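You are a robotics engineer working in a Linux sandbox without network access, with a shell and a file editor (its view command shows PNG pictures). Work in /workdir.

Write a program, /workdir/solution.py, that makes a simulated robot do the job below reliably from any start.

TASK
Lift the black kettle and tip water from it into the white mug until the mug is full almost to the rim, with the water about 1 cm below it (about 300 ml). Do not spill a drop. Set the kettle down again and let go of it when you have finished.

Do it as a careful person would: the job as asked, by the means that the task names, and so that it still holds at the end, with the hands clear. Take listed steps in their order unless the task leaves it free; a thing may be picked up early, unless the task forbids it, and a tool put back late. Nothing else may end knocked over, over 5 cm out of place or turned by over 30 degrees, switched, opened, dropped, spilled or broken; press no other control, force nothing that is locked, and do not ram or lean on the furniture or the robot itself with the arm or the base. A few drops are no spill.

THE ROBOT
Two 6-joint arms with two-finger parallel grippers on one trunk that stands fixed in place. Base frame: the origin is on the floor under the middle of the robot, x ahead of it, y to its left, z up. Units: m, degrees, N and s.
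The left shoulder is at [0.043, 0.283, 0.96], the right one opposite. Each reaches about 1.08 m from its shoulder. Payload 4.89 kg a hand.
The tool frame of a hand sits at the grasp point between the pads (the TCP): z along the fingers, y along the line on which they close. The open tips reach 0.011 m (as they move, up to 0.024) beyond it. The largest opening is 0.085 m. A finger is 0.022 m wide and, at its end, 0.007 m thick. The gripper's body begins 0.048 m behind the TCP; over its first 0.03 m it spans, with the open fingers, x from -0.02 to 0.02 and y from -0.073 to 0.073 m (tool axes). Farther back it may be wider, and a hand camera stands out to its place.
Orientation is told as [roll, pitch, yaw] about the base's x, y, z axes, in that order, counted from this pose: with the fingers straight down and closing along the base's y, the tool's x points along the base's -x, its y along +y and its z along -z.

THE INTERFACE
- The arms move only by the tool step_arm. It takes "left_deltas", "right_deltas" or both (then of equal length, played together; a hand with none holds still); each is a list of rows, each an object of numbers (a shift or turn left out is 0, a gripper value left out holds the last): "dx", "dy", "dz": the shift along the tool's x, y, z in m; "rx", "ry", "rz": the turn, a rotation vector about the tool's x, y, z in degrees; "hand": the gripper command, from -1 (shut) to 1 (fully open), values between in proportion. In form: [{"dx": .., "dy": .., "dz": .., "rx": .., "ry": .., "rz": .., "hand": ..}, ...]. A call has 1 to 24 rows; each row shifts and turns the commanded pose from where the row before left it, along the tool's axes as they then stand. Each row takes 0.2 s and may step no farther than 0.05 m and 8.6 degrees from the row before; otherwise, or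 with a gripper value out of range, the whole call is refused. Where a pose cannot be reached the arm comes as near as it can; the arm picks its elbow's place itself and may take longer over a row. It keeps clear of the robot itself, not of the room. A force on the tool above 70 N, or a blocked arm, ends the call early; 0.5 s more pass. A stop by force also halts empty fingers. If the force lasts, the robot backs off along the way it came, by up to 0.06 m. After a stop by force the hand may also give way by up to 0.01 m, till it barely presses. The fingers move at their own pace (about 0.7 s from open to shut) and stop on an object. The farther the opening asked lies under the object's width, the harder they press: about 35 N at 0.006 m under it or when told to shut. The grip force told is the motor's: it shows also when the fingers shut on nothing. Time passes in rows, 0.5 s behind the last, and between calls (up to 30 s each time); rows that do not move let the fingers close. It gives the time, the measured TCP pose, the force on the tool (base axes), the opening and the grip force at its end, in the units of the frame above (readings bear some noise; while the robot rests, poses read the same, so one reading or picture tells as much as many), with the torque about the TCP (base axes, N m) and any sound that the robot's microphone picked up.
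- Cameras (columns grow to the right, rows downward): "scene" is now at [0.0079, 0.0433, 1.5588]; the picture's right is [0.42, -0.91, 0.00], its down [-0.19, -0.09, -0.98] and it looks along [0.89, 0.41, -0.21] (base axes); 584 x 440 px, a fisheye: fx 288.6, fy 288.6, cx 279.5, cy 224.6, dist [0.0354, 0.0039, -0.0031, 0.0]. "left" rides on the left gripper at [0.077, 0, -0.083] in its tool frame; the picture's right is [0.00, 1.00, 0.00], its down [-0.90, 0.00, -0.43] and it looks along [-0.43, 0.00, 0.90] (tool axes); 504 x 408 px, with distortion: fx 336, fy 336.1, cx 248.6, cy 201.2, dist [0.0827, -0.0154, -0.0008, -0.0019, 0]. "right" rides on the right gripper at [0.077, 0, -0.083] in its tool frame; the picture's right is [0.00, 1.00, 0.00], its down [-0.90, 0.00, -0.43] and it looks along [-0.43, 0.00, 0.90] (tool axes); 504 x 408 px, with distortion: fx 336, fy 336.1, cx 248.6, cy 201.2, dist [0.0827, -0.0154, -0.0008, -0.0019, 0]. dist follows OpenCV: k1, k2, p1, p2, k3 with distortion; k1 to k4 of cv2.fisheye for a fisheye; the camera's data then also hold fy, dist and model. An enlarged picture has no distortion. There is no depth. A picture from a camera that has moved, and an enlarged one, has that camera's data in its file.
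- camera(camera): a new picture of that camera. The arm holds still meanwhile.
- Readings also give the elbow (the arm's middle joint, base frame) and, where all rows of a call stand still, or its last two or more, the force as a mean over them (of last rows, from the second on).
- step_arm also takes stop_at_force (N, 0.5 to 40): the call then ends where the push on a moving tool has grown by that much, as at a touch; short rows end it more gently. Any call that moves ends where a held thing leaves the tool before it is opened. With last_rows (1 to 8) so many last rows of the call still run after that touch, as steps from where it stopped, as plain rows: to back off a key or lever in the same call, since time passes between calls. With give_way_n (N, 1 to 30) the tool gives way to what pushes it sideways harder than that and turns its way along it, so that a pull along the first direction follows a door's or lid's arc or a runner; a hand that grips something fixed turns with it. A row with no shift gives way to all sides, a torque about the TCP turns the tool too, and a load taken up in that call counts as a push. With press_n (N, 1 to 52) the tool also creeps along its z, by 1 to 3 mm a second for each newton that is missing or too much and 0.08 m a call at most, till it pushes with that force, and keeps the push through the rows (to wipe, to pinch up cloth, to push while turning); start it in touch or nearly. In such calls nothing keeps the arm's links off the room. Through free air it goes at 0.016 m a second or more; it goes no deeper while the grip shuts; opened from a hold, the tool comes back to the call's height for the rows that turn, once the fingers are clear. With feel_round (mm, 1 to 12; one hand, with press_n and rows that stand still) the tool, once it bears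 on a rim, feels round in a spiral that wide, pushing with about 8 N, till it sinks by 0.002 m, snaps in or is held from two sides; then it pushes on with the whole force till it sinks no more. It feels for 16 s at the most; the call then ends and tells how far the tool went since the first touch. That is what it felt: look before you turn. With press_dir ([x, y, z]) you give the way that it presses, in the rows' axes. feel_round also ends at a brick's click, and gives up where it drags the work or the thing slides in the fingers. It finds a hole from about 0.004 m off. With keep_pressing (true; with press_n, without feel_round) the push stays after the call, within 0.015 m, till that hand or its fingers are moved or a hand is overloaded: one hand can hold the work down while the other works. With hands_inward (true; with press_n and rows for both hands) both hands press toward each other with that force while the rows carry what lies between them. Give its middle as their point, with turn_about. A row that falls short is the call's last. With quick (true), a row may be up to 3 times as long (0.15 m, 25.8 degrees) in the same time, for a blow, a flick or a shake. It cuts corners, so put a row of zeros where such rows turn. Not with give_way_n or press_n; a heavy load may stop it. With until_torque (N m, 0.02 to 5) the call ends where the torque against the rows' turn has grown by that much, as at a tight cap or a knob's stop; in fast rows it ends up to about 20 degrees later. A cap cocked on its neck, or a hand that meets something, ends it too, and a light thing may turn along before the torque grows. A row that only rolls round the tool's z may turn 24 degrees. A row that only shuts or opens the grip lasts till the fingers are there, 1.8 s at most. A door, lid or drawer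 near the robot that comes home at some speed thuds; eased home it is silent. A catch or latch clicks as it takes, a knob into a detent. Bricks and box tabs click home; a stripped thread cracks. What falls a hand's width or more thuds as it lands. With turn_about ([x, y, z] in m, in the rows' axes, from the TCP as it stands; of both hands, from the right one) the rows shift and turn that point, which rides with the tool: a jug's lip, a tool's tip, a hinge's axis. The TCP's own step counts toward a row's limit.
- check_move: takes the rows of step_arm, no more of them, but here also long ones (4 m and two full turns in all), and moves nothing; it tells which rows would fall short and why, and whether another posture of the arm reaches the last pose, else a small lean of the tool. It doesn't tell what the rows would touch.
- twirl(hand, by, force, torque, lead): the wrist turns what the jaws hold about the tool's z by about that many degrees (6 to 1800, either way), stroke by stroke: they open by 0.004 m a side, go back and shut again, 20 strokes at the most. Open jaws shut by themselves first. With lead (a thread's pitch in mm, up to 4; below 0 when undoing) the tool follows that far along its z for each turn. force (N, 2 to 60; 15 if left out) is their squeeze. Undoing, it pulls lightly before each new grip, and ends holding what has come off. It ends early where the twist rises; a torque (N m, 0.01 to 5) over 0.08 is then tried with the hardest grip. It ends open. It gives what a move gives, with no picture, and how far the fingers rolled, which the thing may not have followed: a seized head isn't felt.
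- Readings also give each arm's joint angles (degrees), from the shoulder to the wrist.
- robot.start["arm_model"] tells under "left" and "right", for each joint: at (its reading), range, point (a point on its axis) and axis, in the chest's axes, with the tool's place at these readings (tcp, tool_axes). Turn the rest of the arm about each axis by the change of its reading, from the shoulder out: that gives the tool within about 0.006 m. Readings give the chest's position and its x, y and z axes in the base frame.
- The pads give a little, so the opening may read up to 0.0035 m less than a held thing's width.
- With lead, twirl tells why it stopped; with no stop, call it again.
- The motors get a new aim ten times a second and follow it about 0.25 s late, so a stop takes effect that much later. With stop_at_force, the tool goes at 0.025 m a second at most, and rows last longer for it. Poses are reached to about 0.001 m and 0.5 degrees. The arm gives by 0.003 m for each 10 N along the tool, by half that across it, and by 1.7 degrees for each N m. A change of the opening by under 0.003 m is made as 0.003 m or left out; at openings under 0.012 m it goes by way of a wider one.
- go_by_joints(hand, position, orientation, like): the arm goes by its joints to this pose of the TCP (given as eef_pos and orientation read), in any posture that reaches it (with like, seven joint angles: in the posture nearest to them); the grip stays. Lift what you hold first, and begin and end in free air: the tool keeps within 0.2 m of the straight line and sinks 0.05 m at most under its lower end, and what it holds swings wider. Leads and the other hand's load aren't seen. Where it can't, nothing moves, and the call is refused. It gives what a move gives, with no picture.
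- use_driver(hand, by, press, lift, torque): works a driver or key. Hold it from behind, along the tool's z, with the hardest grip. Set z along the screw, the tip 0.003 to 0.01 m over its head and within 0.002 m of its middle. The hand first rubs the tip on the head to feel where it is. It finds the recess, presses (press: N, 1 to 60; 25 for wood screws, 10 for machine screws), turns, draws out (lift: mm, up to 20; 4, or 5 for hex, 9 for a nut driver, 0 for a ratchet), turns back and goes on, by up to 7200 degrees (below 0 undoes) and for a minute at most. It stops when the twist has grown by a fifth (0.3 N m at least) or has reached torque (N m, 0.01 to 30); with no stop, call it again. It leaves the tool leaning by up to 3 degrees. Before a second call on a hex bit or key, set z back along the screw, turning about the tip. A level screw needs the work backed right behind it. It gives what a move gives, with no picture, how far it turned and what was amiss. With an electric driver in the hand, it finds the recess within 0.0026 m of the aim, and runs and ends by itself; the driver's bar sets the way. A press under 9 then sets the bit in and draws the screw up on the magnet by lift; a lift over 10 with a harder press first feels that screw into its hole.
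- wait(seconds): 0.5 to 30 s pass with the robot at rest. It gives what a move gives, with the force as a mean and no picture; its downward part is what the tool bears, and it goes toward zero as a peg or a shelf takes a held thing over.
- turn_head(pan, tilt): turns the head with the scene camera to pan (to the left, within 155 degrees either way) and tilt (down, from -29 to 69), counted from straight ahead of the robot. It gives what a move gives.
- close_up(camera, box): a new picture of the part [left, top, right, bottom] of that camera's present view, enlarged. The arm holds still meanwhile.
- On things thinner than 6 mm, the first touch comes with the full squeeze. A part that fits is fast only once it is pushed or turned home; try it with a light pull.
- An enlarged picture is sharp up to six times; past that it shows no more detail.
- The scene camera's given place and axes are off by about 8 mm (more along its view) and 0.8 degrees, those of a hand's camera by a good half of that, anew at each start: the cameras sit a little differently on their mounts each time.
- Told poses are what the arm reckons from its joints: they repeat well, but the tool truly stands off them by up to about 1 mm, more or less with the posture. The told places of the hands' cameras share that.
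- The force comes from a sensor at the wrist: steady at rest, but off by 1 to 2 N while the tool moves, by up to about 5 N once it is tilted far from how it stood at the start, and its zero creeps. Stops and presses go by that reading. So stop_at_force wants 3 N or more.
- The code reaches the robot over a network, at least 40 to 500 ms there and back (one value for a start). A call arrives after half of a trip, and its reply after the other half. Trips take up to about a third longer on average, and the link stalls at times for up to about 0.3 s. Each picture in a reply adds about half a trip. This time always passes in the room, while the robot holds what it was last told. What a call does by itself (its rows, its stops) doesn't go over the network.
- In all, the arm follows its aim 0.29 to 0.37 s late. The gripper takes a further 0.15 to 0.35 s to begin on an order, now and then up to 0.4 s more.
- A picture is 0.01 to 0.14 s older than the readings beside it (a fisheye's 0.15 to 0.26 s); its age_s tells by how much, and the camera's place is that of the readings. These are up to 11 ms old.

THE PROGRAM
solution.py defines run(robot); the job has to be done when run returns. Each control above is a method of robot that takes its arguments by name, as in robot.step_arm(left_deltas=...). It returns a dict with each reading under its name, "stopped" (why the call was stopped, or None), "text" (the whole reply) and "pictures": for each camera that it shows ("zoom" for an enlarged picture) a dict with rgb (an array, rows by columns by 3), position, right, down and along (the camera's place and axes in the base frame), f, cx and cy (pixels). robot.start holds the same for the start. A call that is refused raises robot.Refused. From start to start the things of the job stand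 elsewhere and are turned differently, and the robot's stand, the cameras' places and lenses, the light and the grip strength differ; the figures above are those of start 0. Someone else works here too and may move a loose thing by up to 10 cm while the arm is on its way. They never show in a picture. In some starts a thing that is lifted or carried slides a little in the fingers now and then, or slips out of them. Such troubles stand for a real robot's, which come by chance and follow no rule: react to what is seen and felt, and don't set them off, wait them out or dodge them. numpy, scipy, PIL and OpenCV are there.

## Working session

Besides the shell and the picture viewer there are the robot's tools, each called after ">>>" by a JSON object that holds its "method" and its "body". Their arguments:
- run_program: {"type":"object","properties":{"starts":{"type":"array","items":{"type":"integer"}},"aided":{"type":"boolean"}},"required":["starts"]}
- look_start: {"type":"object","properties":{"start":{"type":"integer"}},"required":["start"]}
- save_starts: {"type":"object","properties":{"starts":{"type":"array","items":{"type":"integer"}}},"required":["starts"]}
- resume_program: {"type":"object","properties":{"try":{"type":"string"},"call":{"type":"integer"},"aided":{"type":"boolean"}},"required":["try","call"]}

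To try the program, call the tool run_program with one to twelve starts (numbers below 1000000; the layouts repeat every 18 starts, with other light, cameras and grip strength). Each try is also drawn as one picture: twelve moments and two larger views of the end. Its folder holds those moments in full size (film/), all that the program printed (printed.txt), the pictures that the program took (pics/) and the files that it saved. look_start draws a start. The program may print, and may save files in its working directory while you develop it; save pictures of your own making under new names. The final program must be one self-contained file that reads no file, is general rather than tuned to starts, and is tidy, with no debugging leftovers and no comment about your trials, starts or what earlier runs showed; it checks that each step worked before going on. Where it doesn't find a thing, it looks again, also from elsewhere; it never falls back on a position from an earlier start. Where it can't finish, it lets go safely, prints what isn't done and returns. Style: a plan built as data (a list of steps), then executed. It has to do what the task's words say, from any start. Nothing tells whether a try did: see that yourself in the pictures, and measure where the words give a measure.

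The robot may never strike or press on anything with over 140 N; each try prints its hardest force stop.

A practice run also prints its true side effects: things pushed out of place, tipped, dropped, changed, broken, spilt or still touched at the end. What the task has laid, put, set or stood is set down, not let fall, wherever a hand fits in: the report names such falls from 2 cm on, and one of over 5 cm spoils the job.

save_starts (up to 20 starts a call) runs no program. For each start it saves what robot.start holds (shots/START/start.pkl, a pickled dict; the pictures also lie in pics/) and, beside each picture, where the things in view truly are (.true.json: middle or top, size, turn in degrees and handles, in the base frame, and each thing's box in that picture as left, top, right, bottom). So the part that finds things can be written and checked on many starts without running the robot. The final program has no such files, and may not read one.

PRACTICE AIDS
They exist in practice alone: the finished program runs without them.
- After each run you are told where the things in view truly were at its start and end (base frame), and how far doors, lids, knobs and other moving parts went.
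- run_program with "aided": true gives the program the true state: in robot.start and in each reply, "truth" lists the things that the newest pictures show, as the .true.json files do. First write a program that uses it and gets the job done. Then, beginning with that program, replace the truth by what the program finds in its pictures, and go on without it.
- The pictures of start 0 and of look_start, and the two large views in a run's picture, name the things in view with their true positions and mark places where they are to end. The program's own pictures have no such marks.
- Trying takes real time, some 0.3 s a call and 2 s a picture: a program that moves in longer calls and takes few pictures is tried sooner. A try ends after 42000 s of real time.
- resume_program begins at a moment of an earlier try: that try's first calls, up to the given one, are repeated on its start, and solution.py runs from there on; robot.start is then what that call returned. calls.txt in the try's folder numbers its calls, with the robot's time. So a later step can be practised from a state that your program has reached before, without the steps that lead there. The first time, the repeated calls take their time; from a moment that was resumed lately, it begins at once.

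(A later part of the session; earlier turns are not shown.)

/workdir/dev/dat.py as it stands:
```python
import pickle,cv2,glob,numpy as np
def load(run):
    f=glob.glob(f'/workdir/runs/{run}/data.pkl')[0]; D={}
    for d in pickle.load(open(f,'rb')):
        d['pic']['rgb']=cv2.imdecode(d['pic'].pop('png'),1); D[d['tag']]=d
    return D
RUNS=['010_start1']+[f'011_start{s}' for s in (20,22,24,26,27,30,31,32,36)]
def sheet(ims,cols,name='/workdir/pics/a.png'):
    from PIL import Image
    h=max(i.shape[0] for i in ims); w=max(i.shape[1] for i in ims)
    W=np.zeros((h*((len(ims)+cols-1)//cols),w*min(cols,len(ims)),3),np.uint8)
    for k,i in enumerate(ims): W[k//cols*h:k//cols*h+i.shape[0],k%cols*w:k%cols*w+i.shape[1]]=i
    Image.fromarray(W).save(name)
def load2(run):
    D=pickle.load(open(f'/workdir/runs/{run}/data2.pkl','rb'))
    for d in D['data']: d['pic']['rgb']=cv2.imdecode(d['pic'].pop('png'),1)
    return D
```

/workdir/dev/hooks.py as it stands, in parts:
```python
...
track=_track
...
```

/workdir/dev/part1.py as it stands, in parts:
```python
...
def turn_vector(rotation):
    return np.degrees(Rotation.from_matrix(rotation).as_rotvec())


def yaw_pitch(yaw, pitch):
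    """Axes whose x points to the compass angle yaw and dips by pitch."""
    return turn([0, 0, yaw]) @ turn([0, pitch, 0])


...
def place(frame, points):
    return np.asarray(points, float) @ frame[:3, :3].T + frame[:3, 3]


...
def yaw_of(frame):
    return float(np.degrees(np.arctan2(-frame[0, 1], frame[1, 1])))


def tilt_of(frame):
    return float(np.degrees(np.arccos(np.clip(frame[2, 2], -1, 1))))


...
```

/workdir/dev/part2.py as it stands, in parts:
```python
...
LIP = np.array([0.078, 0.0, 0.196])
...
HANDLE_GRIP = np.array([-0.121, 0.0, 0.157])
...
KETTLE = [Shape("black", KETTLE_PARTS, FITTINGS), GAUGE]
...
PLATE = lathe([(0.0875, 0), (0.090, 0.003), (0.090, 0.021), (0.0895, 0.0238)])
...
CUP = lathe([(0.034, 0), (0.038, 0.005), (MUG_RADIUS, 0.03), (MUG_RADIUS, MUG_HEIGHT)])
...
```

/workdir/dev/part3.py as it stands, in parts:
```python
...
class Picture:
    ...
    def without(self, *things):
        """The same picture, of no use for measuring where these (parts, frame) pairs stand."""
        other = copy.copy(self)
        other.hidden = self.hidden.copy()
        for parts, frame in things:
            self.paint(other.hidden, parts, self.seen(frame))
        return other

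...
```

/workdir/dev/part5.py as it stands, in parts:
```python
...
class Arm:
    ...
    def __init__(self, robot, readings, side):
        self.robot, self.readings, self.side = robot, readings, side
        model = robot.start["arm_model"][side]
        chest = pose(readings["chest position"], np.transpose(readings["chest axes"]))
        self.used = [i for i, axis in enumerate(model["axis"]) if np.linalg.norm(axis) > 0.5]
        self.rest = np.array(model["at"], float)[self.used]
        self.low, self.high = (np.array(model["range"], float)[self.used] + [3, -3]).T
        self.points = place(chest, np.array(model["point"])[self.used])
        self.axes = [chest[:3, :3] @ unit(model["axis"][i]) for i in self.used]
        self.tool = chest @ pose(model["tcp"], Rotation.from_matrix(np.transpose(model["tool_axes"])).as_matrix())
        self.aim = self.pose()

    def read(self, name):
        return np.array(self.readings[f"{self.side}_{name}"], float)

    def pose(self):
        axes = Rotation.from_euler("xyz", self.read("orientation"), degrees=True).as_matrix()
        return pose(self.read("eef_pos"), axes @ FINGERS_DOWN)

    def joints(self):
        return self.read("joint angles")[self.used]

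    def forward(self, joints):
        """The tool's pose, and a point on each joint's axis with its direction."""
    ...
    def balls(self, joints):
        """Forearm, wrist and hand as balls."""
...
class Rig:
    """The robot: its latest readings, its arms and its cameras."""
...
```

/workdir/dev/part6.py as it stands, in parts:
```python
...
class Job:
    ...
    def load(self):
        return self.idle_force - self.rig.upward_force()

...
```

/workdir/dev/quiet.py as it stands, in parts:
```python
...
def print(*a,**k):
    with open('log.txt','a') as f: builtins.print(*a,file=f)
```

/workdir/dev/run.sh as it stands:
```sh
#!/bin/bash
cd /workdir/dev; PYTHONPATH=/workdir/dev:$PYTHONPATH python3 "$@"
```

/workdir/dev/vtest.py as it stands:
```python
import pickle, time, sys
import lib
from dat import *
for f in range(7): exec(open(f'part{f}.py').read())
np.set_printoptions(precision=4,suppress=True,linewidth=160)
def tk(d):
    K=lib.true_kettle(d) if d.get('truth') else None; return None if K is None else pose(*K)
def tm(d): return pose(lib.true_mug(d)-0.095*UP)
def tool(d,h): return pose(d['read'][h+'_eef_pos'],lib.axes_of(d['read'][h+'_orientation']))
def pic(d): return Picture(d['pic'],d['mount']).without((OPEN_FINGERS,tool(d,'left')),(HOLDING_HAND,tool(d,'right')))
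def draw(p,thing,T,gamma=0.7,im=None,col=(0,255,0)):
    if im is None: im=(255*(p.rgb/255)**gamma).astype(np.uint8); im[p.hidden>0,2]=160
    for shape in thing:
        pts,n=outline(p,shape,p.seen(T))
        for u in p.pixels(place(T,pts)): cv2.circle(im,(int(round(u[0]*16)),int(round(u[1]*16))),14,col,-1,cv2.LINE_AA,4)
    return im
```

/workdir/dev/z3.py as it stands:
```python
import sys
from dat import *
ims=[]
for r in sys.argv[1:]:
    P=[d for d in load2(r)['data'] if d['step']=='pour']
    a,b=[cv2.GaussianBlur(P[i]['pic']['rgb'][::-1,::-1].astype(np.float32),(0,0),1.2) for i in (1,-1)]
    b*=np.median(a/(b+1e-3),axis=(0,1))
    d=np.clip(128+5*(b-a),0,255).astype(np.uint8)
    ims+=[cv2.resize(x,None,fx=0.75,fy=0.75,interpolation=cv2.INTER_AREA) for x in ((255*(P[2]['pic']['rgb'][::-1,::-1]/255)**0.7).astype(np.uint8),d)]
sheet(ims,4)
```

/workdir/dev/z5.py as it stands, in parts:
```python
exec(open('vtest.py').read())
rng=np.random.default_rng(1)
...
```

```bash
cd /workdir/dev; sed -n '/STEP choose/,$p' ../runs/021_start228/log.txt | cut -c1-240 | head -60; echo; sed -n '/STEP choose/,/STEP pour/p' ../runs/021_start219/log.txt | cut -c1-240
```

```text
STEP choose 58.1
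   others [[0.8, -0.217], [0.765, -0.35], [1.199, -0.434], [1.108, -0.581]] true []
   inspect 0.05 (130, 48, 0.39) (array([0.7047, 0.057 ]), 0.0)
   support [0.89, 0.93]
   yaw 110 130 mug [0.7047 0.057 ]
STEP bring 63.5
   watch foot [ 0.7703 -0.1315  1.0806] y109.2 t49.7 r0.5 lip [0.7062 0.0579 1.1478] | true None w 0.0253 43.9 dip 12.4 [ 88.8 115.4]
   watch mug [0.7043 0.0563 0.8829] []
   support [0.85, 0.87]
STEP aim 81.5
   watch foot [ 0.7774 -0.147   0.9816] y110.5 t55.2 r0.6 lip [0.7073 0.0461 1.0295] | true None w 0.0253 43.5 dip 10.3 [ 96.6 115.4]
   watch foot [ 0.7777 -0.147   0.9805] y110.7 t54.8 r1.1 lip [0.7087 0.0462 1.0296] | true None w 0.0253 43.6 dip 10.3 [ 96.5 115.4]
   watch mug [0.705  0.0568 0.8823] []
   support [0.83, 0.71, 0.96]
   mug [0.705  0.0568 0.8823] depth None
STEP pour 92.0
   tip 95.20..97.30 [55.0, 56.3, 57.7, 59.0, 60.4, 61.7, 63.0, 64.4, 65.7] F [  2.3  -3.4 -13.2] 43.7
   see t 97.43 None onset 70.73 (guess 70.73) true None
   support []
STEP choose 97.3
   support []
STEP choose 97.3
   follow right it fell short goal [ 0.7445 -0.097   1.2717] at [ 0.7275 -0.053   1.2645] [ 28.5  26.1  87.1 196.7 122.4 -70.4]
   TROUBLE the kettle did not arrive: it fell short
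   support []
STEP choose 106.2
   support []
STEP take back 106.2
   follow right it fell short goal [ 0.7445 -0.097   1.2717] at [ 0.7204 -0.0345  1.3675] [ 30.5  23.2  75.6 182.2 124.4 -70.1]
   TROUBLE the kettle did not arrive: it fell short
   support []
STEP take back 111.5
   support []
STEP take back 111.5
   follow right it fell short goal [ 0.7445 -0.097   1.2717] at [ 0.7128 -0.017   1.4716] [ 32.4  23.9  59.3 166.5 126.3 -69.9]
   TROUBLE the kettle did not arrive: it fell short
   support []
STEP set down 116.9
   watch foot [1.0213 0.096  0.9505] y93.5 t4.4 r2.9 lip [1.0255 0.1894 1.1397] | true None w 0.0253 43.5 dip 25.0 [ 12.5 110.6]
   watch foot [1.0293 0.107  0.9155] y92.3 t0.3 r2.8 lip [1.0358 0.1865 1.1108] | true None w 0.0253 43.7 dip 25.4 [ 17.2 109.5]
   follow right stopped in row 12 (right hand): the force on the tool changed by as much as was asked; the commanded pose now  goal [ 1.0237 -0.0126  1.0251] at [ 1.0239 -0.0125  1.0499] [ 19.8  72.   22.4 158.4 108.8   6.8]
   felt True F [  2.7  -2.7 -11. ] 0.07 joints [ 19.8  72.   22.4 158.4 108.8   6.8]
   watch foot [1.0301 0.1086 0.8986] y92.4 t-1.0 r2.1 lip [1.034  0.1835 1.0958] | true None w 0.0253 43.7 dip 24.6 [ 22.4 108.8]
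   support [0.89, 0.92, 0.92]
   base [1.0314 0.1081]
STEP let go 144.6
   load -0.61
   support []
STEP withdraw 160.7
   support []
END 165.0

STEP choose 50.6
   others [[0.744, -0.259], [0.989, -0.567], [1.171, -0.483], [1.059, -0.63], [0.716, -0.392], [1.094, -0.427], [1.136, -0.7]] true []
   inspect 0.05 (130, 48, 0.39) (array([ 0.6775, -0.0309]), 0.0)
   support [0.99, 1.0]
   yaw 150 170 mug [ 0.6775 -0.0309]
STEP bring 56.1
   watch foot [ 0.8515 -0.1337  1.0829] y153.0 t50.9 r1.7 lip [ 0.6748 -0.0373  1.1461] | true None w 0.0244 38.2 dip 10.1 [85.9 60.6]
   watch mug [ 0.6766 -0.0321  0.8826] []
   support [0.84, 0.98]
STEP aim 73.0
   follow right it fell short goal [ 0.8124 -0.1201  1.168 ] at [ 0.8115 -0.1198  1.2499] [  3.6  25.2  87.6 191.7  60.6 -63.5]
   TROUBLE the kettle did not arrive: it fell short
   support []
STEP choose 76.4
   watch foot [0.9725 0.0601 1.0207] y96.9 t-1.2 r0.8 lip [0.9666 0.1338 1.2183] | true None w 0.0244 38.6 dip 27.1 [ 38.  110.3]
   others [[0.744, -0.259], [1.143, -0.462], [0.716, -0.392], [1.059, -0.63], [0.975, -0.553], [1.08, -0.413], [0.681, -0.322]] true []
   inspect 0.05 (130, 48, 0.39) (array([ 0.6774, -0.0309]), 0.0)
   support [0.87, 0.98, 0.98]
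   yaw 150 180 mug [ 0.6774 -0.0309]
STEP bring 99.3
   follow left it fell short goal [ 0.427  -0.1628  1.2894] at [ 0.4257 -0.1536  1.2913] [ 57.9  24.9  46.4  80.4 125.   75. ]
   camera move refused [ 0.427  -0.1628  1.2894]
   watch foot [ 0.8559 -0.1448  1.0857] y152.2 t53.7 r4.2 lip [ 0.6825 -0.0369  1.1386] | true None w 0.0235 38.9 dip 5.5 [86.9 62.6]
   watch mug [ 0.6767 -0.0318  0.8822] []
   support [0.94, 1.0]
STEP aim 119.5
   follow left it fell short goal [ 0.427  -0.1628  1.2894] at [ 0.4179 -0.1216  1.2891] [ 56.5  16.2  60.5  91.6 123.5  64.1]
   camera move refused [ 0.427  -0.1628  1.2894]
   watch foot [ 0.8687 -0.1388  0.9835] y149.0 t54.1 r0.1 lip [ 0.6938 -0.033   1.0353] | true None w 0.0235 38.3 dip 2.4 [92.4 61.2]
   watch foot [ 0.8658 -0.138   0.9853] y149.0 t54.1 r-0.3 lip [ 0.69   -0.0337  1.0372] | true None w 0.0235 39.3 dip 2.4 [92.4 61.2]
   watch mug [ 0.6771 -0.0318  0.8819] []
   support [0.89, 0.84, 0.97]
   mug [ 0.6771 -0.0318  0.8819] depth None
STEP pour 132.7
```

```bash
cd /workdir/dev; grep -n -i -E "short|block|clear" ../runs/021_start219/calls.txt | cut -c1-300 | head; sed -n 38,50p ../runs/021_start219/calls.txt | cut -c1-200; ls ../shots | head -30; cat > z6.py <<'E'
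exec(open('vtest.py').read())
D=load2('021_start219')['data']
S=pickle.load(open(sorted(glob.glob('../shots/*/start.pkl'))[0],'rb'))
class R: start=S
rig=Rig(R)
print(S['arm_model']['right'])
d=[x for x in D if x['step']=='bring'][0]
rig.readings.update(d['read'])
def rep(jl,jr):
    A,B=rig.left.balls(np.array(jl)),rig.right.balls(np.array(jr))
    G=np.linalg.norm(A[:,None,:3]-B[None,:,:3],axis=2)-A[:,None,3]-B[None,:,3]
    for k in np.argsort(G.ravel())[:4]:
        i,j=np.unravel_index(k,G.shape); print('  gap %.3f left %d right %d'%(G[i,j],i,j),A[i,:3],B[j,:3])
    print('  L',rig.left.forward(np.array(jl))[1].round(3).tolist()); print('  R',rig.right.forward(np.array(jr))[1].round(3).tolist())
print(rig.left.pose()[:3,3])
rep(rig.left.joints(),[3.6,25.2,87.6,191.7,60.6,-63.5])
d=[x for x in D if x['step']=='bring'][-1]; rig.readings.update(d['read'])
rep([57.9,24.9,46.4,80.4,125.,75.],rig.right.joints())
d=[x for x in D if x['step']=='aim'][0]; rig.readings.update(d['read'])
rep([56.5,16.2,60.5,91.6,123.5,64.1],rig.right.joints())
E
./run.sh z6.py
```

```text
38 53.3 s close_up
39 56.1 s step_arm
40 56.3 s close_up
41 56.6 s close_up
42 60.1 s step_arm
43 66.0 s step_arm
44 68.3 s step_arm
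45 73.0 s step_arm
46 73.1 s close_up
47 73.5 s close_up
48 75.2 s step_arm
49 76.4 s wait
50 80.2 s step_arm
0
1
10
11
12
13
14
15
16
17
2
3
4
5
6
7
8
9
{'at': [28.9, -5.65, 0.0, 79.97, 74.39, 89.98, 28.84], 'range': [[-170.0, 170.0], [-95.0, 112.0], [0.0, 0.0], [2.0, 164.0], [-66.0, 273.0], [-170.0, 170.0], [-175.0, 175.0]], 'point': [[0.06, -0.42, 0.0], [-0.0067, -0.2992, 0.0], [-0.0067, -0.2992, 0.0], [0.02, -0.4341, 0.4229], [0.3504, -0.2517, 0.5289], [0.289, -0.1405, 0.5289], [0.3766, -0.0921, 0.429]], 'axis': [[0.0, 0.0, 1.0], [-0.4833, 0.8754, 0.0], [0.0, 0.0, 0.0], [-0.4833, 0.8754, 0.0], [0.4833, -0.8754, 0.0], [-0.8754, -0.4833, -0.0013], [0.0009, 0.0009, -1.0]], 'slides': [False, False, False, False, False, False, False], 'tcp': [0.3768, -0.0919, 0.287], 'tool_axes': [[-1.0, -0.0012, -0.0009], [-0.0012, 1.0, 0.0009], [0.0009, 0.0009, -1.0]]}
[ 0.4271 -0.1617  1.2905]
  gap 0.099 left 25 right 16 [ 0.4404 -0.1993  1.2896] [ 0.5873 -0.2671  1.2956]
  gap 0.103 left 23 right 16 [ 0.4179 -0.2074  1.3217] [ 0.5873 -0.2671  1.2956]
  gap 0.113 left 23 right 3 [ 0.4179 -0.2074  1.3217] [ 0.3947 -0.3918  1.2793]
  gap 0.113 left 25 right 14 [ 0.4404 -0.1993  1.2896] [ 0.6037 -0.2513  1.2481]
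  L [[0.06, 0.42, 0.96], [-0.058, 0.348, 0.96], [0.153, 0.255, 1.341], [0.347, -0.06, 1.469], [0.239, -0.127, 1.469], [0.347, -0.19, 1.404]]
  R [[0.06, -0.42, 0.96], [0.051, -0.282, 0.96], [0.24, -0.402, 1.344], [0.601, -0.379, 1.193], [0.593, -0.252, 1.193], [0.694, -0.196, 1.274]]
  gap 0.095 left 25 right 16 [ 0.4393 -0.1914  1.2913] [ 0.5796 -0.2629  1.2973]
  gap 0.099 left 23 right 16 [ 0.4171 -0.1992  1.3236] [ 0.5796 -0.2629  1.2973]
  gap 0.112 left 25 right 15 [ 0.4393 -0.1914  1.2913] [ 0.605  -0.2473  1.2944]
  gap 0.112 left 25 right 14 [ 0.4393 -0.1914  1.2913] [ 0.6004 -0.2477  1.2514]
  L [[0.06, 0.42, 0.96], [-0.057, 0.347, 0.96], [0.149, 0.265, 1.345], [0.347, -0.05, 1.471], [0.239, -0.117, 1.471], [0.347, -0.181, 1.406]]
  R [[0.06, -0.42, 0.96], [0.05, -0.282, 0.96], [0.241, -0.4, 1.344], [0.603, -0.375, 1.195], [0.594, -0.248, 1.195], [0.69, -0.195, 1.285]]
  gap 0.155 left 25 right 16 [ 0.4261 -0.1602  1.2887] [ 0.583  -0.2662  1.1797]
  gap 0.161 left 23 right 2 [ 0.4029 -0.1652  1.321 ] [ 0.3872 -0.3917  1.2452]
  gap 0.163 left 23 right 1 [ 0.4029 -0.1652  1.321 ] [ 0.3422 -0.3946  1.2785]
  gap 0.168 left 25 right 15 [ 0.4261 -0.1602  1.2887] [ 0.6083 -0.25    1.1785]
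  L [[0.06, 0.42, 0.96], [-0.055, 0.344, 0.96], [0.12, 0.317, 1.368], [0.33, -0.001, 1.458], [0.224, -0.071, 1.458], [0.336, -0.139, 1.403]]
  R [[0.06, -0.42, 0.96], [0.051, -0.282, 0.96], [0.297, -0.398, 1.312], [0.612, -0.377, 1.079], [0.604, -0.25, 1.079], [0.693, -0.196, 1.174]]
```

View /workdir/runs/021_start219/film.png

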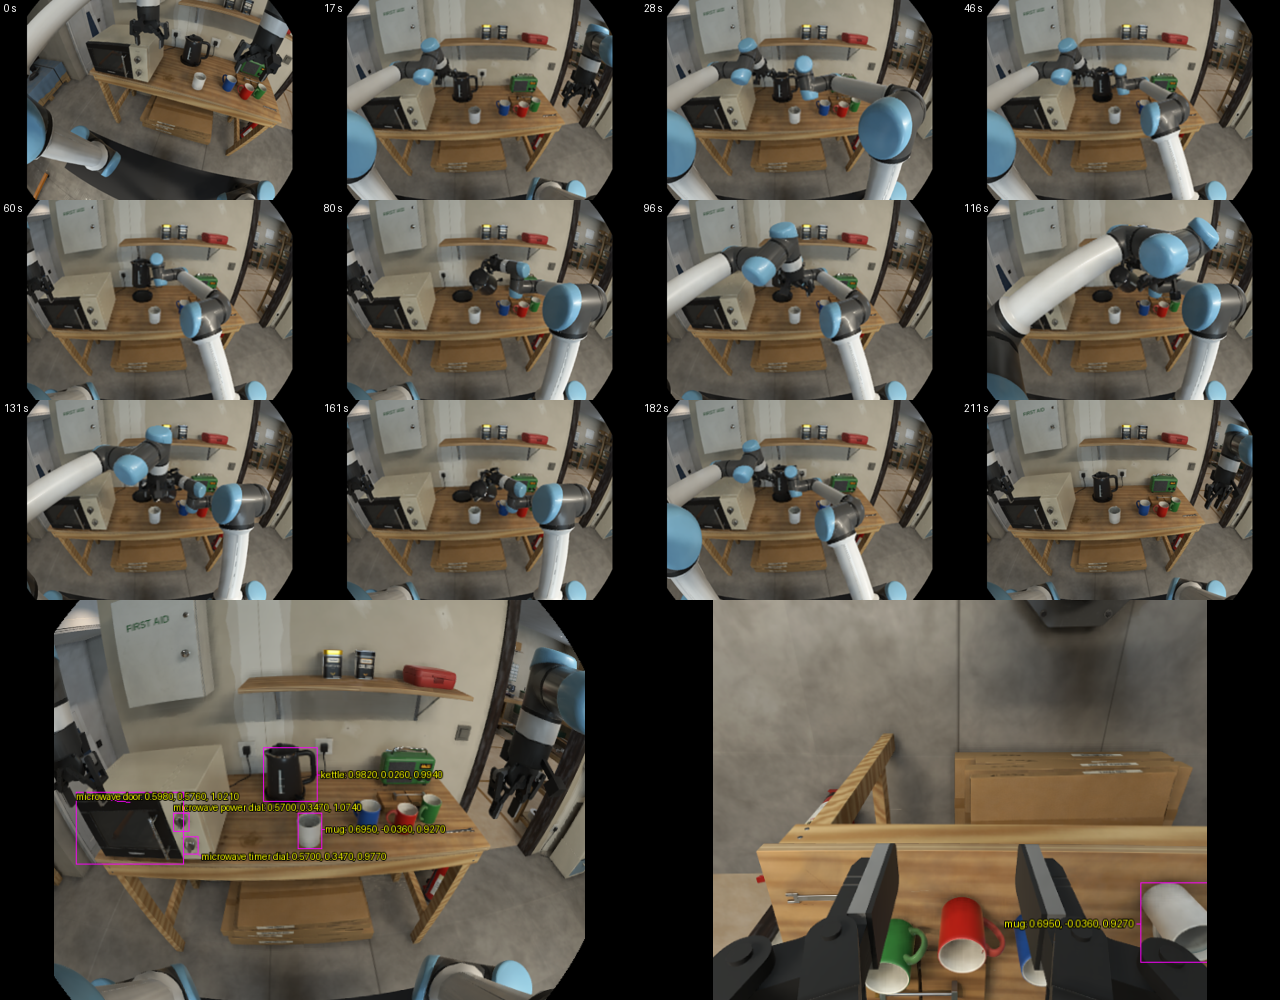

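```bash
cd /workdir/dev; for s in 223 226 220 230; do echo == $s; sed -n '/STEP pour/,/STEP take back/p' ../runs/021_start$s/log.txt | grep -E 'tip|see' | sed -E 's/\[([0-9.]+), .*, ([0-9.]+)\] F.*/\1..\2/; s/\(guess.*//' ; done; cat w9.py; ./run.sh z3.py $(ls ../runs | grep -E '^(021)' | grep -v 228)
```

```text
== 223
   tip 82.00..84.10 54.8..65.7
   see t 84.26 None onset 70.68 
   tip 84.80..87.30 65.7..75.7
   see t 87.53 None onset 70.68 
   tip 88.00..89.50 75.7..78.7
   see t 89.72 0.0615 onset 70.76 
   tip 90.30..91.80 78.7..81.7
   see t 92.06 0.0425 onset 70.96 
   tip 93.50..95.00 81.7..84.7
   see t 95.55 0.017 onset 70.76 
   tip 95.60..97.70 84.7..68.7
   see t 99.40 0.013000000000000001 onset 70.52 
== 226
   tip 78.30..80.40 55.0..66.2
   see t 80.49 None onset 71.22 
   tip 80.70..83.20 66.2..76.2
   see t 83.20 None onset 71.22 
   tip 83.60..85.10 76.2..79.2
   see t 85.15 None onset 72.78 
   tip 86.30..87.80 79.2..82.2
   see t 88.14 0.0425 onset 71.90 
   tip 88.20..89.70 82.2..85.2
   see t 89.75 0.0275 onset 71.78 
   tip 90.10..91.00 85.2..85.9
   see t 91.06 0.019000000000000003 onset 72.10 
   tip 91.40..94.30 85.9..70.2
   see t 95.90 0.012 onset 72.34 
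== 220
   tip 82.40..84.50 55.0..65.6
   see t 84.63 None onset 70.63 
   tip 85.00..87.50 65.6..75.6
   see t 87.65 None onset 70.63 
   tip 88.00..89.50 75.6..78.6
   see t 89.64 0.07150000000000001 onset 72.31 
   tip 90.00..91.50 78.6..81.6
   see t 91.66 0.052000000000000005 onset 72.19 
   tip 92.10..93.60 81.6..84.6
   see t 93.77 0.0325 onset 72.19 
   tip 95.00..96.30 84.4..86.3
   see t 96.77 0.010499999999999999 onset 71.87 
   tip 96.80..98.90 86.3..70.3
   see t 100.50 0.007500000000000001 onset 71.63 
== 230
   tip 88.10..90.20 55.0..65.8
   see t 90.35 None onset 70.83 
   tip 90.60..93.10 65.8..75.8
   see t 93.20 None onset 70.83 
   tip 93.40..94.90 75.8..78.8
   see t 94.95 None onset 72.39 
   tip 95.30..96.80 78.8..81.8
   see t 96.92 0.0485 onset 71.79 
   tip 97.20..98.70 81.8..84.8
   see t 98.81 0.0285 onset 71.63 
   tip 99.00..100.10 84.8..85.7
   see t 100.15 0.0155 onset 71.47 
   tip 100.50..103.00 85.7..69.7
   see t 104.50 0.008 onset 71.23 
exec(open('vtest.py').read())
from scipy.optimize import least_squares
F=[load2(r) for r in sys.argv[1:]]
def obs(D):
    f=D['flow']; o=[(t,d) for t,d in f['sightings'] if d is not None]
    P=[d for d in D['data'] if d['step']=='pour']; W=lambda d:pic(d).without(([BODY,LID,SPOUT,FITTINGS[0]],tool(d,'right')@d['held']))
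    return o+[(P[-1]['read']['t'],waterline(W(P[-1]),P[-1]['mug'],wall_steps(W(P[0]),P[0]['mug'])))]
O=[obs(D) for D in F]
def res(x,p,lag):
    out=[]
    for D,o,on in zip(F,O,x[3:]):
        f=Flow(14); f.__dict__.update(D['flow']); f.RISE_PER_DEGREE=x[0]/1000; f.RATE=x[1]; f.POWER=p; f.onset=on; f.times=[t+lag for t in f.times]
        t,s=f.sills(on,o[-1][0]); r=np.array([f.depth(np.interp(a,t,s))-d for a,d in o])*1000; r[:-1]-=x[2]; r*=np.r_[np.linspace(0.4,1,len(r)-1),1.5]; out.append(r)
    return out
for p in(1,1.5,2):
  for lag in(0,-0.15):
    r=least_squares(lambda x:np.r_[np.concatenate(res(x,p,lag)),x[2]*1.0],[6.85,0.165*4**(1.5-p),0]+[70.4]*len(F)); print(p,lag,r.x.round(3),round(r.cost,1))
    if p==1.5 and lag==0:
        for a in res(r.x,p,lag): print('    ',a.round(1))
```

View /workdir/pics/a.png

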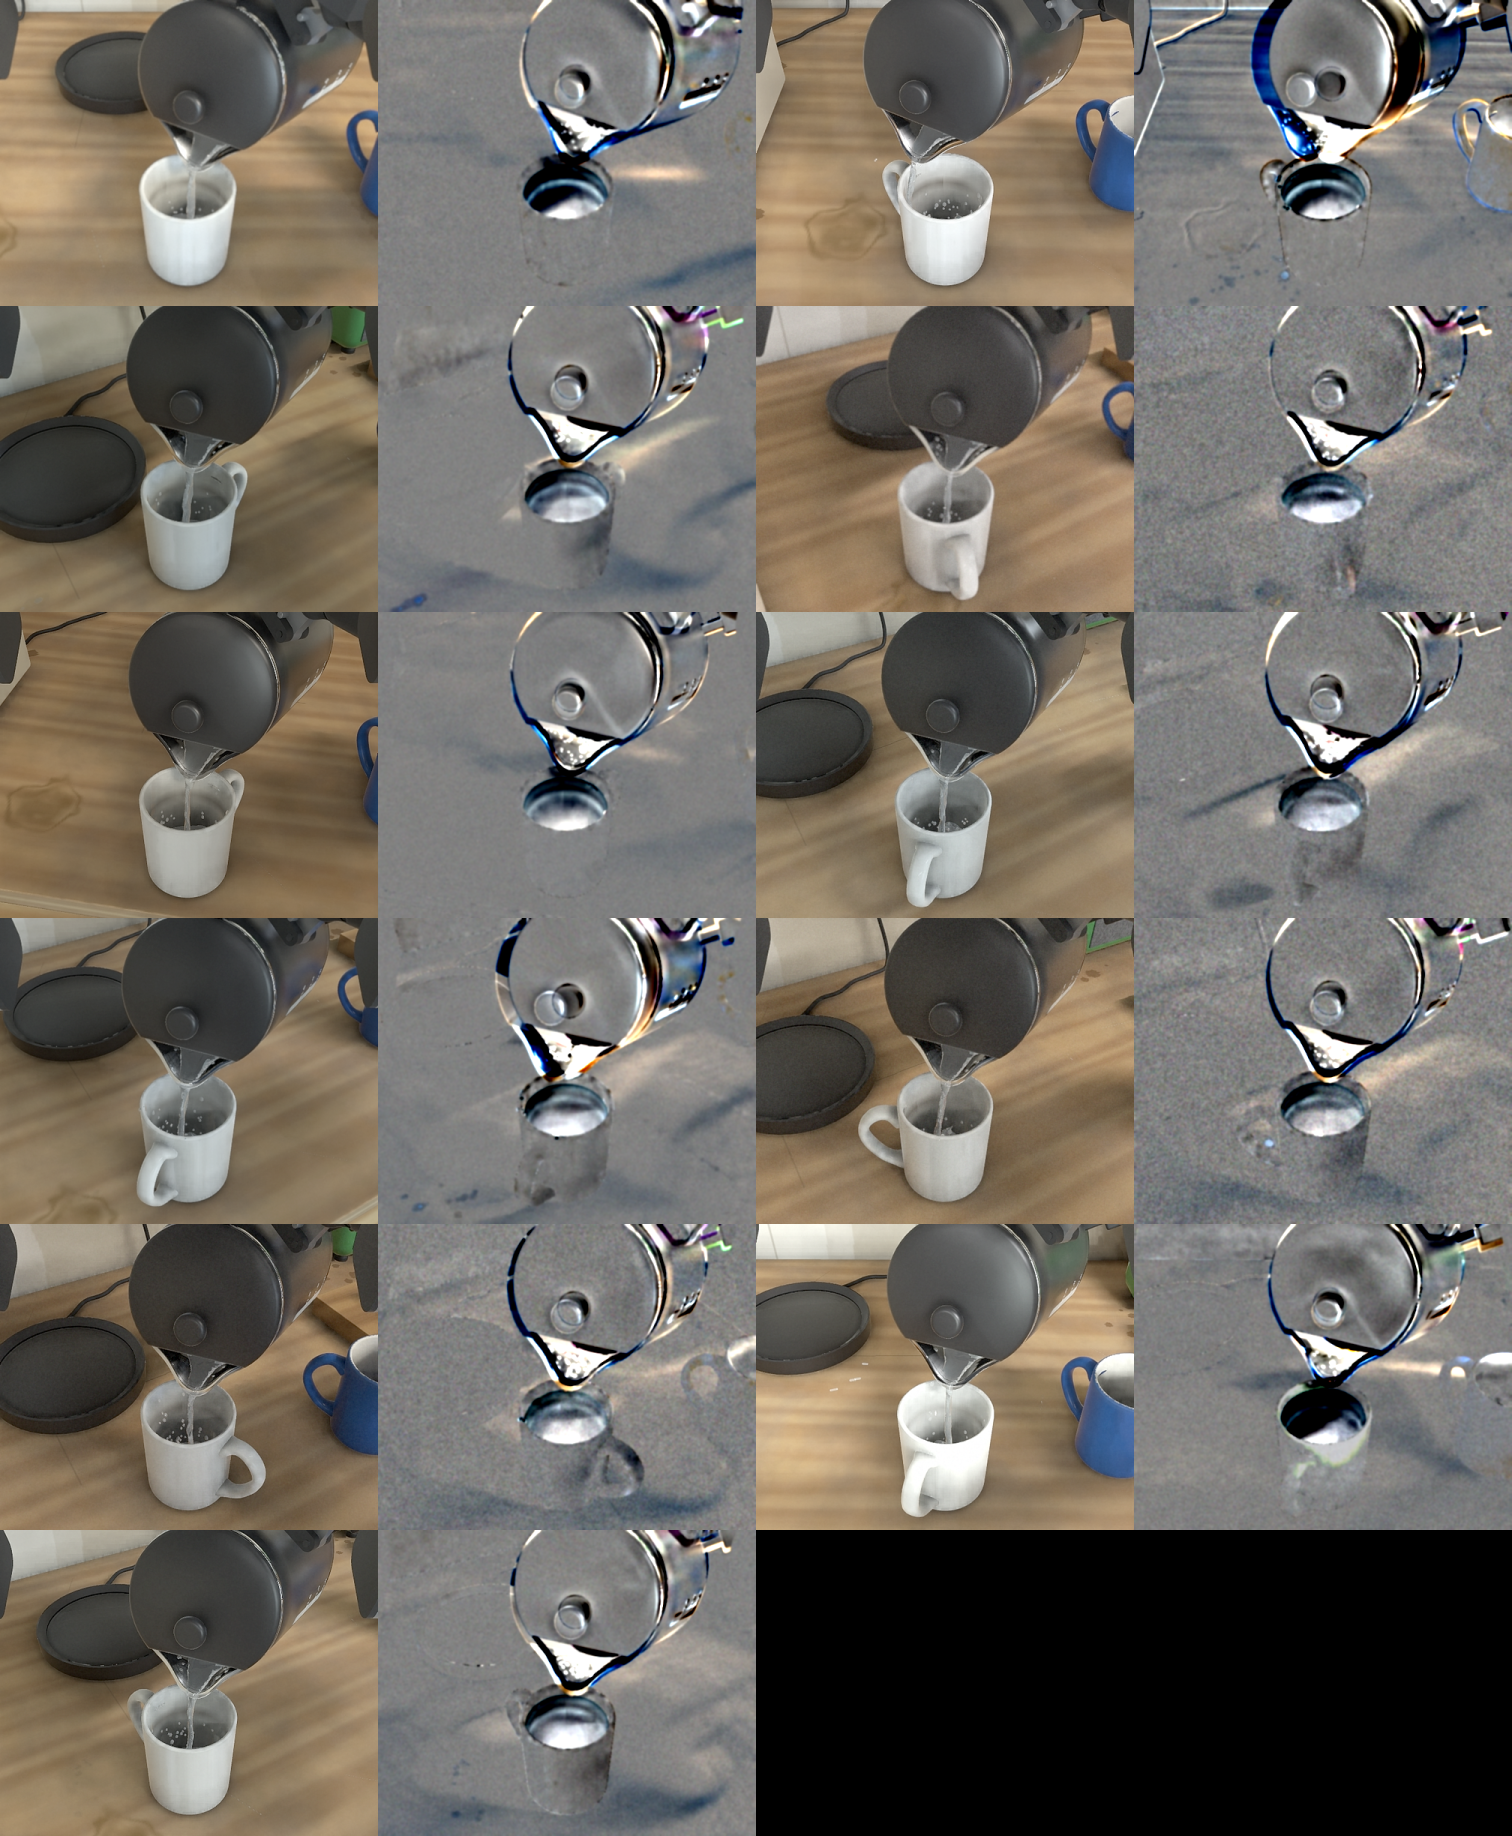

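```bash
cd /workdir/dev; cat > z7.py <<'E'
exec(open('vtest.py').read())
for r in sys.argv[1:]:
    D=load2(r)['data']; P=[d for d in D if d['step']=='pour']
    print(r,'grip',P[0]['read']['right_grip_force'])
    held=P[0]['held']; ims=[]
    for d in P:
        T=tool(d,'right'); K0=T@d['held']; p=pic(d).without(([CUP],d['mug']),([PLATE],d['base']))
        K,s=track([p],KETTLE,T@held,[0.003,0.003,0.003,2,2,2],HANDLE_GRIP); held=np.linalg.inv(T)@K
        ax=yaw_pitch(yaw_of(K0),0); ch=np.linalg.inv(K0)@K
        print('   tilt %.1f sup %.2f'%(tilt_of(K0),s),'lip fwd/left/up',(1000*(place(K,LIP)-place(K0,LIP))@ax).round(1),'turn',turn_vector(ch[:3,:3]).round(1),'grip shift',(1000*(place(ch,HANDLE_GRIP)-HANDLE_GRIP)).round(1),'w',d['read']['right_gripper_width'],'dip %.1f'%np.degrees(np.arcsin(-T[2,2])))
        im=draw(p,KETTLE,K0,col=(255,0,0)); ims.append(draw(p,KETTLE,K,im=im)[::-1,::-1])
    if r==sys.argv[1]: sheet(ims,3)
E
./run.sh z7.py 021_start220 021_start226 020_start217 020_start200 021_start223 021_start235
```

```text
021_start220 grip 21.6
   tilt 55.1 sup 0.74 lip fwd/left/up [ 0.3 -0.8  0.5] turn [ 0.3 -0.1 -0.2] grip shift [-0.2  0.1  0.3] w 0.0241 dip 3.2
   tilt 65.4 sup 0.78 lip fwd/left/up [1.9 0.2 1. ] turn [ 0.1 -0.5  0. ] grip shift [0.2 0.2 0.4] w 0.0241 dip -1.2
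   tilt 75.6 sup 0.25 lip fwd/left/up [-1.  -9.2  1.8] turn [ 1.3  0.1 -1.9] grip shift [-1.9 -1.6 -0.1] w 0.0241 dip -5.9
   tilt 78.5 sup 0.40 lip fwd/left/up [ -0.4 -18.4   4.7] turn [ 3.7 -0.5 -3.6] grip shift [-3.7 -3.2 -0.7] w 0.0241 dip -6.9
   tilt 81.7 sup 0.45 lip fwd/left/up [  1.4 -21.1   6. ] turn [ 4.9 -1.1 -4.1] grip shift [-4.1 -3.7 -0.8] w 0.0241 dip -8.6
   tilt 84.4 sup 0.45 lip fwd/left/up [  2.1 -20.7   5.8] turn [ 5.  -1.2 -3.9] grip shift [-4.  -3.5 -0.8] w 0.0241 dip -9.6
   tilt 86.5 sup 0.50 lip fwd/left/up [  2.3 -21.2   5.7] turn [ 5.1 -1.2 -4. ] grip shift [-4.  -3.6 -0.8] w 0.0241 dip -10.1
   tilt 70.7 sup 0.92 lip fwd/left/up [  4.2 -20.4   6.8] turn [ 5.  -2.2 -3.8] grip shift [-2.9 -3.4 -0.5] w 0.0237 dip -3.1
021_start226 grip 22.0
   tilt 54.8 sup 0.96 lip fwd/left/up [ 0.9 -0.2  1.3] turn [ 0.  -0.2 -0. ] grip shift [-0.4 -0.2  0.8] w 0.0227 dip 5.6
   tilt 65.7 sup 0.66 lip fwd/left/up [ 3.3 -2.6  3.3] turn [ 0.4 -1.  -0.5] grip shift [-0.9 -0.7  0.8] w 0.0227 dip 1.0
   tilt 76.0 sup 0.47 lip fwd/left/up [-1.6 -4.3  1.7] turn [ 0.9  0.4 -0.7] grip shift [-2.3 -1.1  0.4] w 0.0227 dip -3.4
   tilt 79.0 sup 0.47 lip fwd/left/up [ -1.5 -10.4   3.2] turn [ 2.6  0.2 -1.8] grip shift [-3.4 -2.2 -0. ] w 0.0232 dip -4.5
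   tilt 82.0 sup 0.45 lip fwd/left/up [ -0.9 -12.1   3.7] turn [ 3.3  0.  -2.1] grip shift [-3.7 -2.5 -0.1] w 0.0232 dip -5.9
   tilt 84.9 sup 0.45 lip fwd/left/up [ -0.4 -12.2   3.9] turn [ 3.5 -0.1 -2.1] grip shift [-3.6 -2.5 -0.1] w 0.0232 dip -7.3
   tilt 85.5 sup 0.42 lip fwd/left/up [ -0.3 -12.5   4. ] turn [ 3.5 -0.1 -2.2] grip shift [-3.7 -2.6 -0.1] w 0.0232 dip -7.7
   tilt 70.0 sup 0.69 lip fwd/left/up [  5.8 -14.6   6.4] turn [ 3.1 -2.2 -2.7] grip shift [-2.1 -3.1  0.3] w 0.0232 dip -0.8
020_start217 grip 24.1
   tilt 54.8 sup 0.98 lip fwd/left/up [ 0.2  0.4 -3.2] turn [-0.3  0.7  0.1] grip shift [ 2.3 -0.1  0.7] w 0.0236 dip 5.8
   tilt 65.3 sup 0.85 lip fwd/left/up [ 1.3 -3.1 -0.1] turn [ 0.8 -0.2 -0.6] grip shift [ 0.8 -0.6  0.4] w 0.0236 dip 1.7
   tilt 73.3 sup 0.60 lip fwd/left/up [ 9.2 -4.9  1.7] turn [-1.1 -2.3 -1.3] grip shift [ 2.9 -1.4  1.2] w 0.0236 dip -1.6
   tilt 76.1 sup 0.62 lip fwd/left/up [ 9.8 -4.8  1.3] turn [-1.2 -2.5 -1.2] grip shift [ 3.  -1.4  1.3] w 0.0236 dip -2.5
   tilt 78.9 sup 0.28 lip fwd/left/up [ 5.5 -2.6 -1.3] turn [-3.5 -1.1 -1.1] grip shift [ 3.1 -1.3  1.3] w 0.0236 dip -3.6
   tilt 82.0 sup 0.35 lip fwd/left/up [ 6.3 -2.2 -1.2] turn [-2.7 -1.4 -0.9] grip shift [ 3.1 -1.1  1.2] w 0.0236 dip -4.6
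   tilt 85.4 sup 0.45 lip fwd/left/up [  7.9 -10.5   0.5] turn [-0.8 -2.  -2.4] grip shift [ 1.8 -2.8  0.9] w 0.0236 dip -5.9
   tilt 85.4 sup 0.47 lip fwd/left/up [  8.5 -11.    0.8] turn [-0.6 -2.2 -2.5] grip shift [ 1.8 -2.9  0.9] w 0.0236 dip -6.0
   tilt 69.5 sup 0.85 lip fwd/left/up [  3.3 -11.    3.8] turn [ 2.6 -1.4 -2. ] grip shift [-1.3 -2.2 -0.1] w 0.0236 dip 0.1
020_start200 grip 22.4
   tilt 55.2 sup 0.63 lip fwd/left/up [-0.3 -2.2  0.1] turn [ 0.5  0.1 -0.7] grip shift [-0.3  0.4  0.2] w 0.0228 dip 6.3
   tilt 65.6 sup 0.71 lip fwd/left/up [ 0.8 -2.   0.6] turn [ 0.4 -0.2 -0.5] grip shift [-0.   0.1  0.1] w 0.0228 dip 1.7
   tilt 73.7 sup 0.45 lip fwd/left/up [-5.1 -3.4 -0.8] turn [ 0.7  1.4 -0.8] grip shift [-1.5 -0.2 -0.2] w 0.0228 dip -1.9
   tilt 76.8 sup 0.50 lip fwd/left/up [-6.7 -6.7 -0.1] turn [ 1.8  1.7 -1.4] grip shift [-2.4 -0.8 -0.5] w 0.0232 dip -3.2
   tilt 79.6 sup 0.47 lip fwd/left/up [-6.5 -8.4  0.7] turn [ 2.6  1.6 -1.6] grip shift [-2.8 -1.  -0.6] w 0.0232 dip -4.4
   tilt 82.6 sup 0.45 lip fwd/left/up [-6.2 -9.   1.3] turn [ 2.9  1.5 -1.7] grip shift [-2.9 -1.2 -0.6] w 0.0232 dip -5.7
   tilt 84.7 sup 0.47 lip fwd/left/up [ -5.7 -11.2   1.9] turn [ 3.4  1.3 -2.1] grip shift [-3.1 -1.6 -0.7] w 0.0232 dip -6.6
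   tilt 69.0 sup 0.78 lip fwd/left/up [  3.5 -13.8   3.8] turn [ 2.9 -1.5 -2.7] grip shift [-0.9 -2.2 -0.3] w 0.0232 dip 0.1
021_start223 grip 35.9
   tilt 54.8 sup 0.92 lip fwd/left/up [ 2.3 -1.5  3.4] turn [ 0.2 -0.6 -0.5] grip shift [-1.   0.3  1.7] w 0.0244 dip 6.5
   tilt 65.3 sup 0.88 lip fwd/left/up [ 2.8 -2.   3.3] turn [ 0.5 -0.7 -0.5] grip shift [-1.3  0.1  1.6] w 0.0244 dip 1.9
   tilt 75.3 sup 0.41 lip fwd/left/up [-2.8 -3.8  1.7] turn [ 1.   1.  -0.8] grip shift [-3.  -0.4  1.2] w 0.0244 dip -2.7
   tilt 78.2 sup 0.45 lip fwd/left/up [-3.9 -2.7  1.5] turn [ 1.   1.3 -0.6] grip shift [-3.1 -0.1  1.1] w 0.0244 dip -3.9
   tilt 81.6 sup 0.38 lip fwd/left/up [-3.7 -1.9  1.6] turn [ 1.   1.3 -0.4] grip shift [-3.   0.1  1.2] w 0.0244 dip -5.3
   tilt 84.3 sup 0.42 lip fwd/left/up [-3.8 -0.2  1.6] turn [ 0.7  1.4 -0.1] grip shift [-2.9  0.4  1.2] w 0.0244 dip -6.7
   tilt 68.6 sup 0.77 lip fwd/left/up [ 4.5 -2.8  4.1] turn [ 0.5 -1.2 -0.6] grip shift [-1.3 -0.2  1.6] w 0.0244 dip 0.5
021_start235 grip 30.4
   tilt 54.6 sup 0.91 lip fwd/left/up [ 1.  -1.4  1.6] turn [ 0.3 -0.3 -0.4] grip shift [-0.5  0.2  0.8] w 0.0249 dip 7.6
   tilt 65.3 sup 0.80 lip fwd/left/up [ 2.1 -2.5  2.9] turn [ 0.5 -0.7 -0.4] grip shift [-1.2 -0.6  0.5] w 0.0249 dip 3.4
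   tilt 75.6 sup 0.47 lip fwd/left/up [-2.7 -4.8  1.6] turn [ 0.9  0.7 -0.9] grip shift [-2.6 -1.1  0.1] w 0.0252 dip -0.4
   tilt 78.4 sup 0.55 lip fwd/left/up [-3.9 -1.9  1.1] turn [ 0.9  1.1 -0.3] grip shift [-2.6 -0.4  0.1] w 0.0252 dip -1.3
   tilt 81.3 sup 0.50 lip fwd/left/up [-3.8 -0.5  1.3] turn [1.  1.1 0.1] grip shift [-2.5 -0.1  0.1] w 0.0252 dip -2.5
   tilt 84.5 sup 0.47 lip fwd/left/up [-3.7 -1.5  1.6] turn [ 1.1  1.  -0.2] grip shift [-2.6 -0.3  0.1] w 0.0252 dip -3.7
   tilt 69.6 sup 0.68 lip fwd/left/up [ 3.5 -3.6  3.3] turn [ 0.7 -1.2 -0.7] grip shift [-1.  -0.8  0.5] w 0.0252 dip 2.0
```

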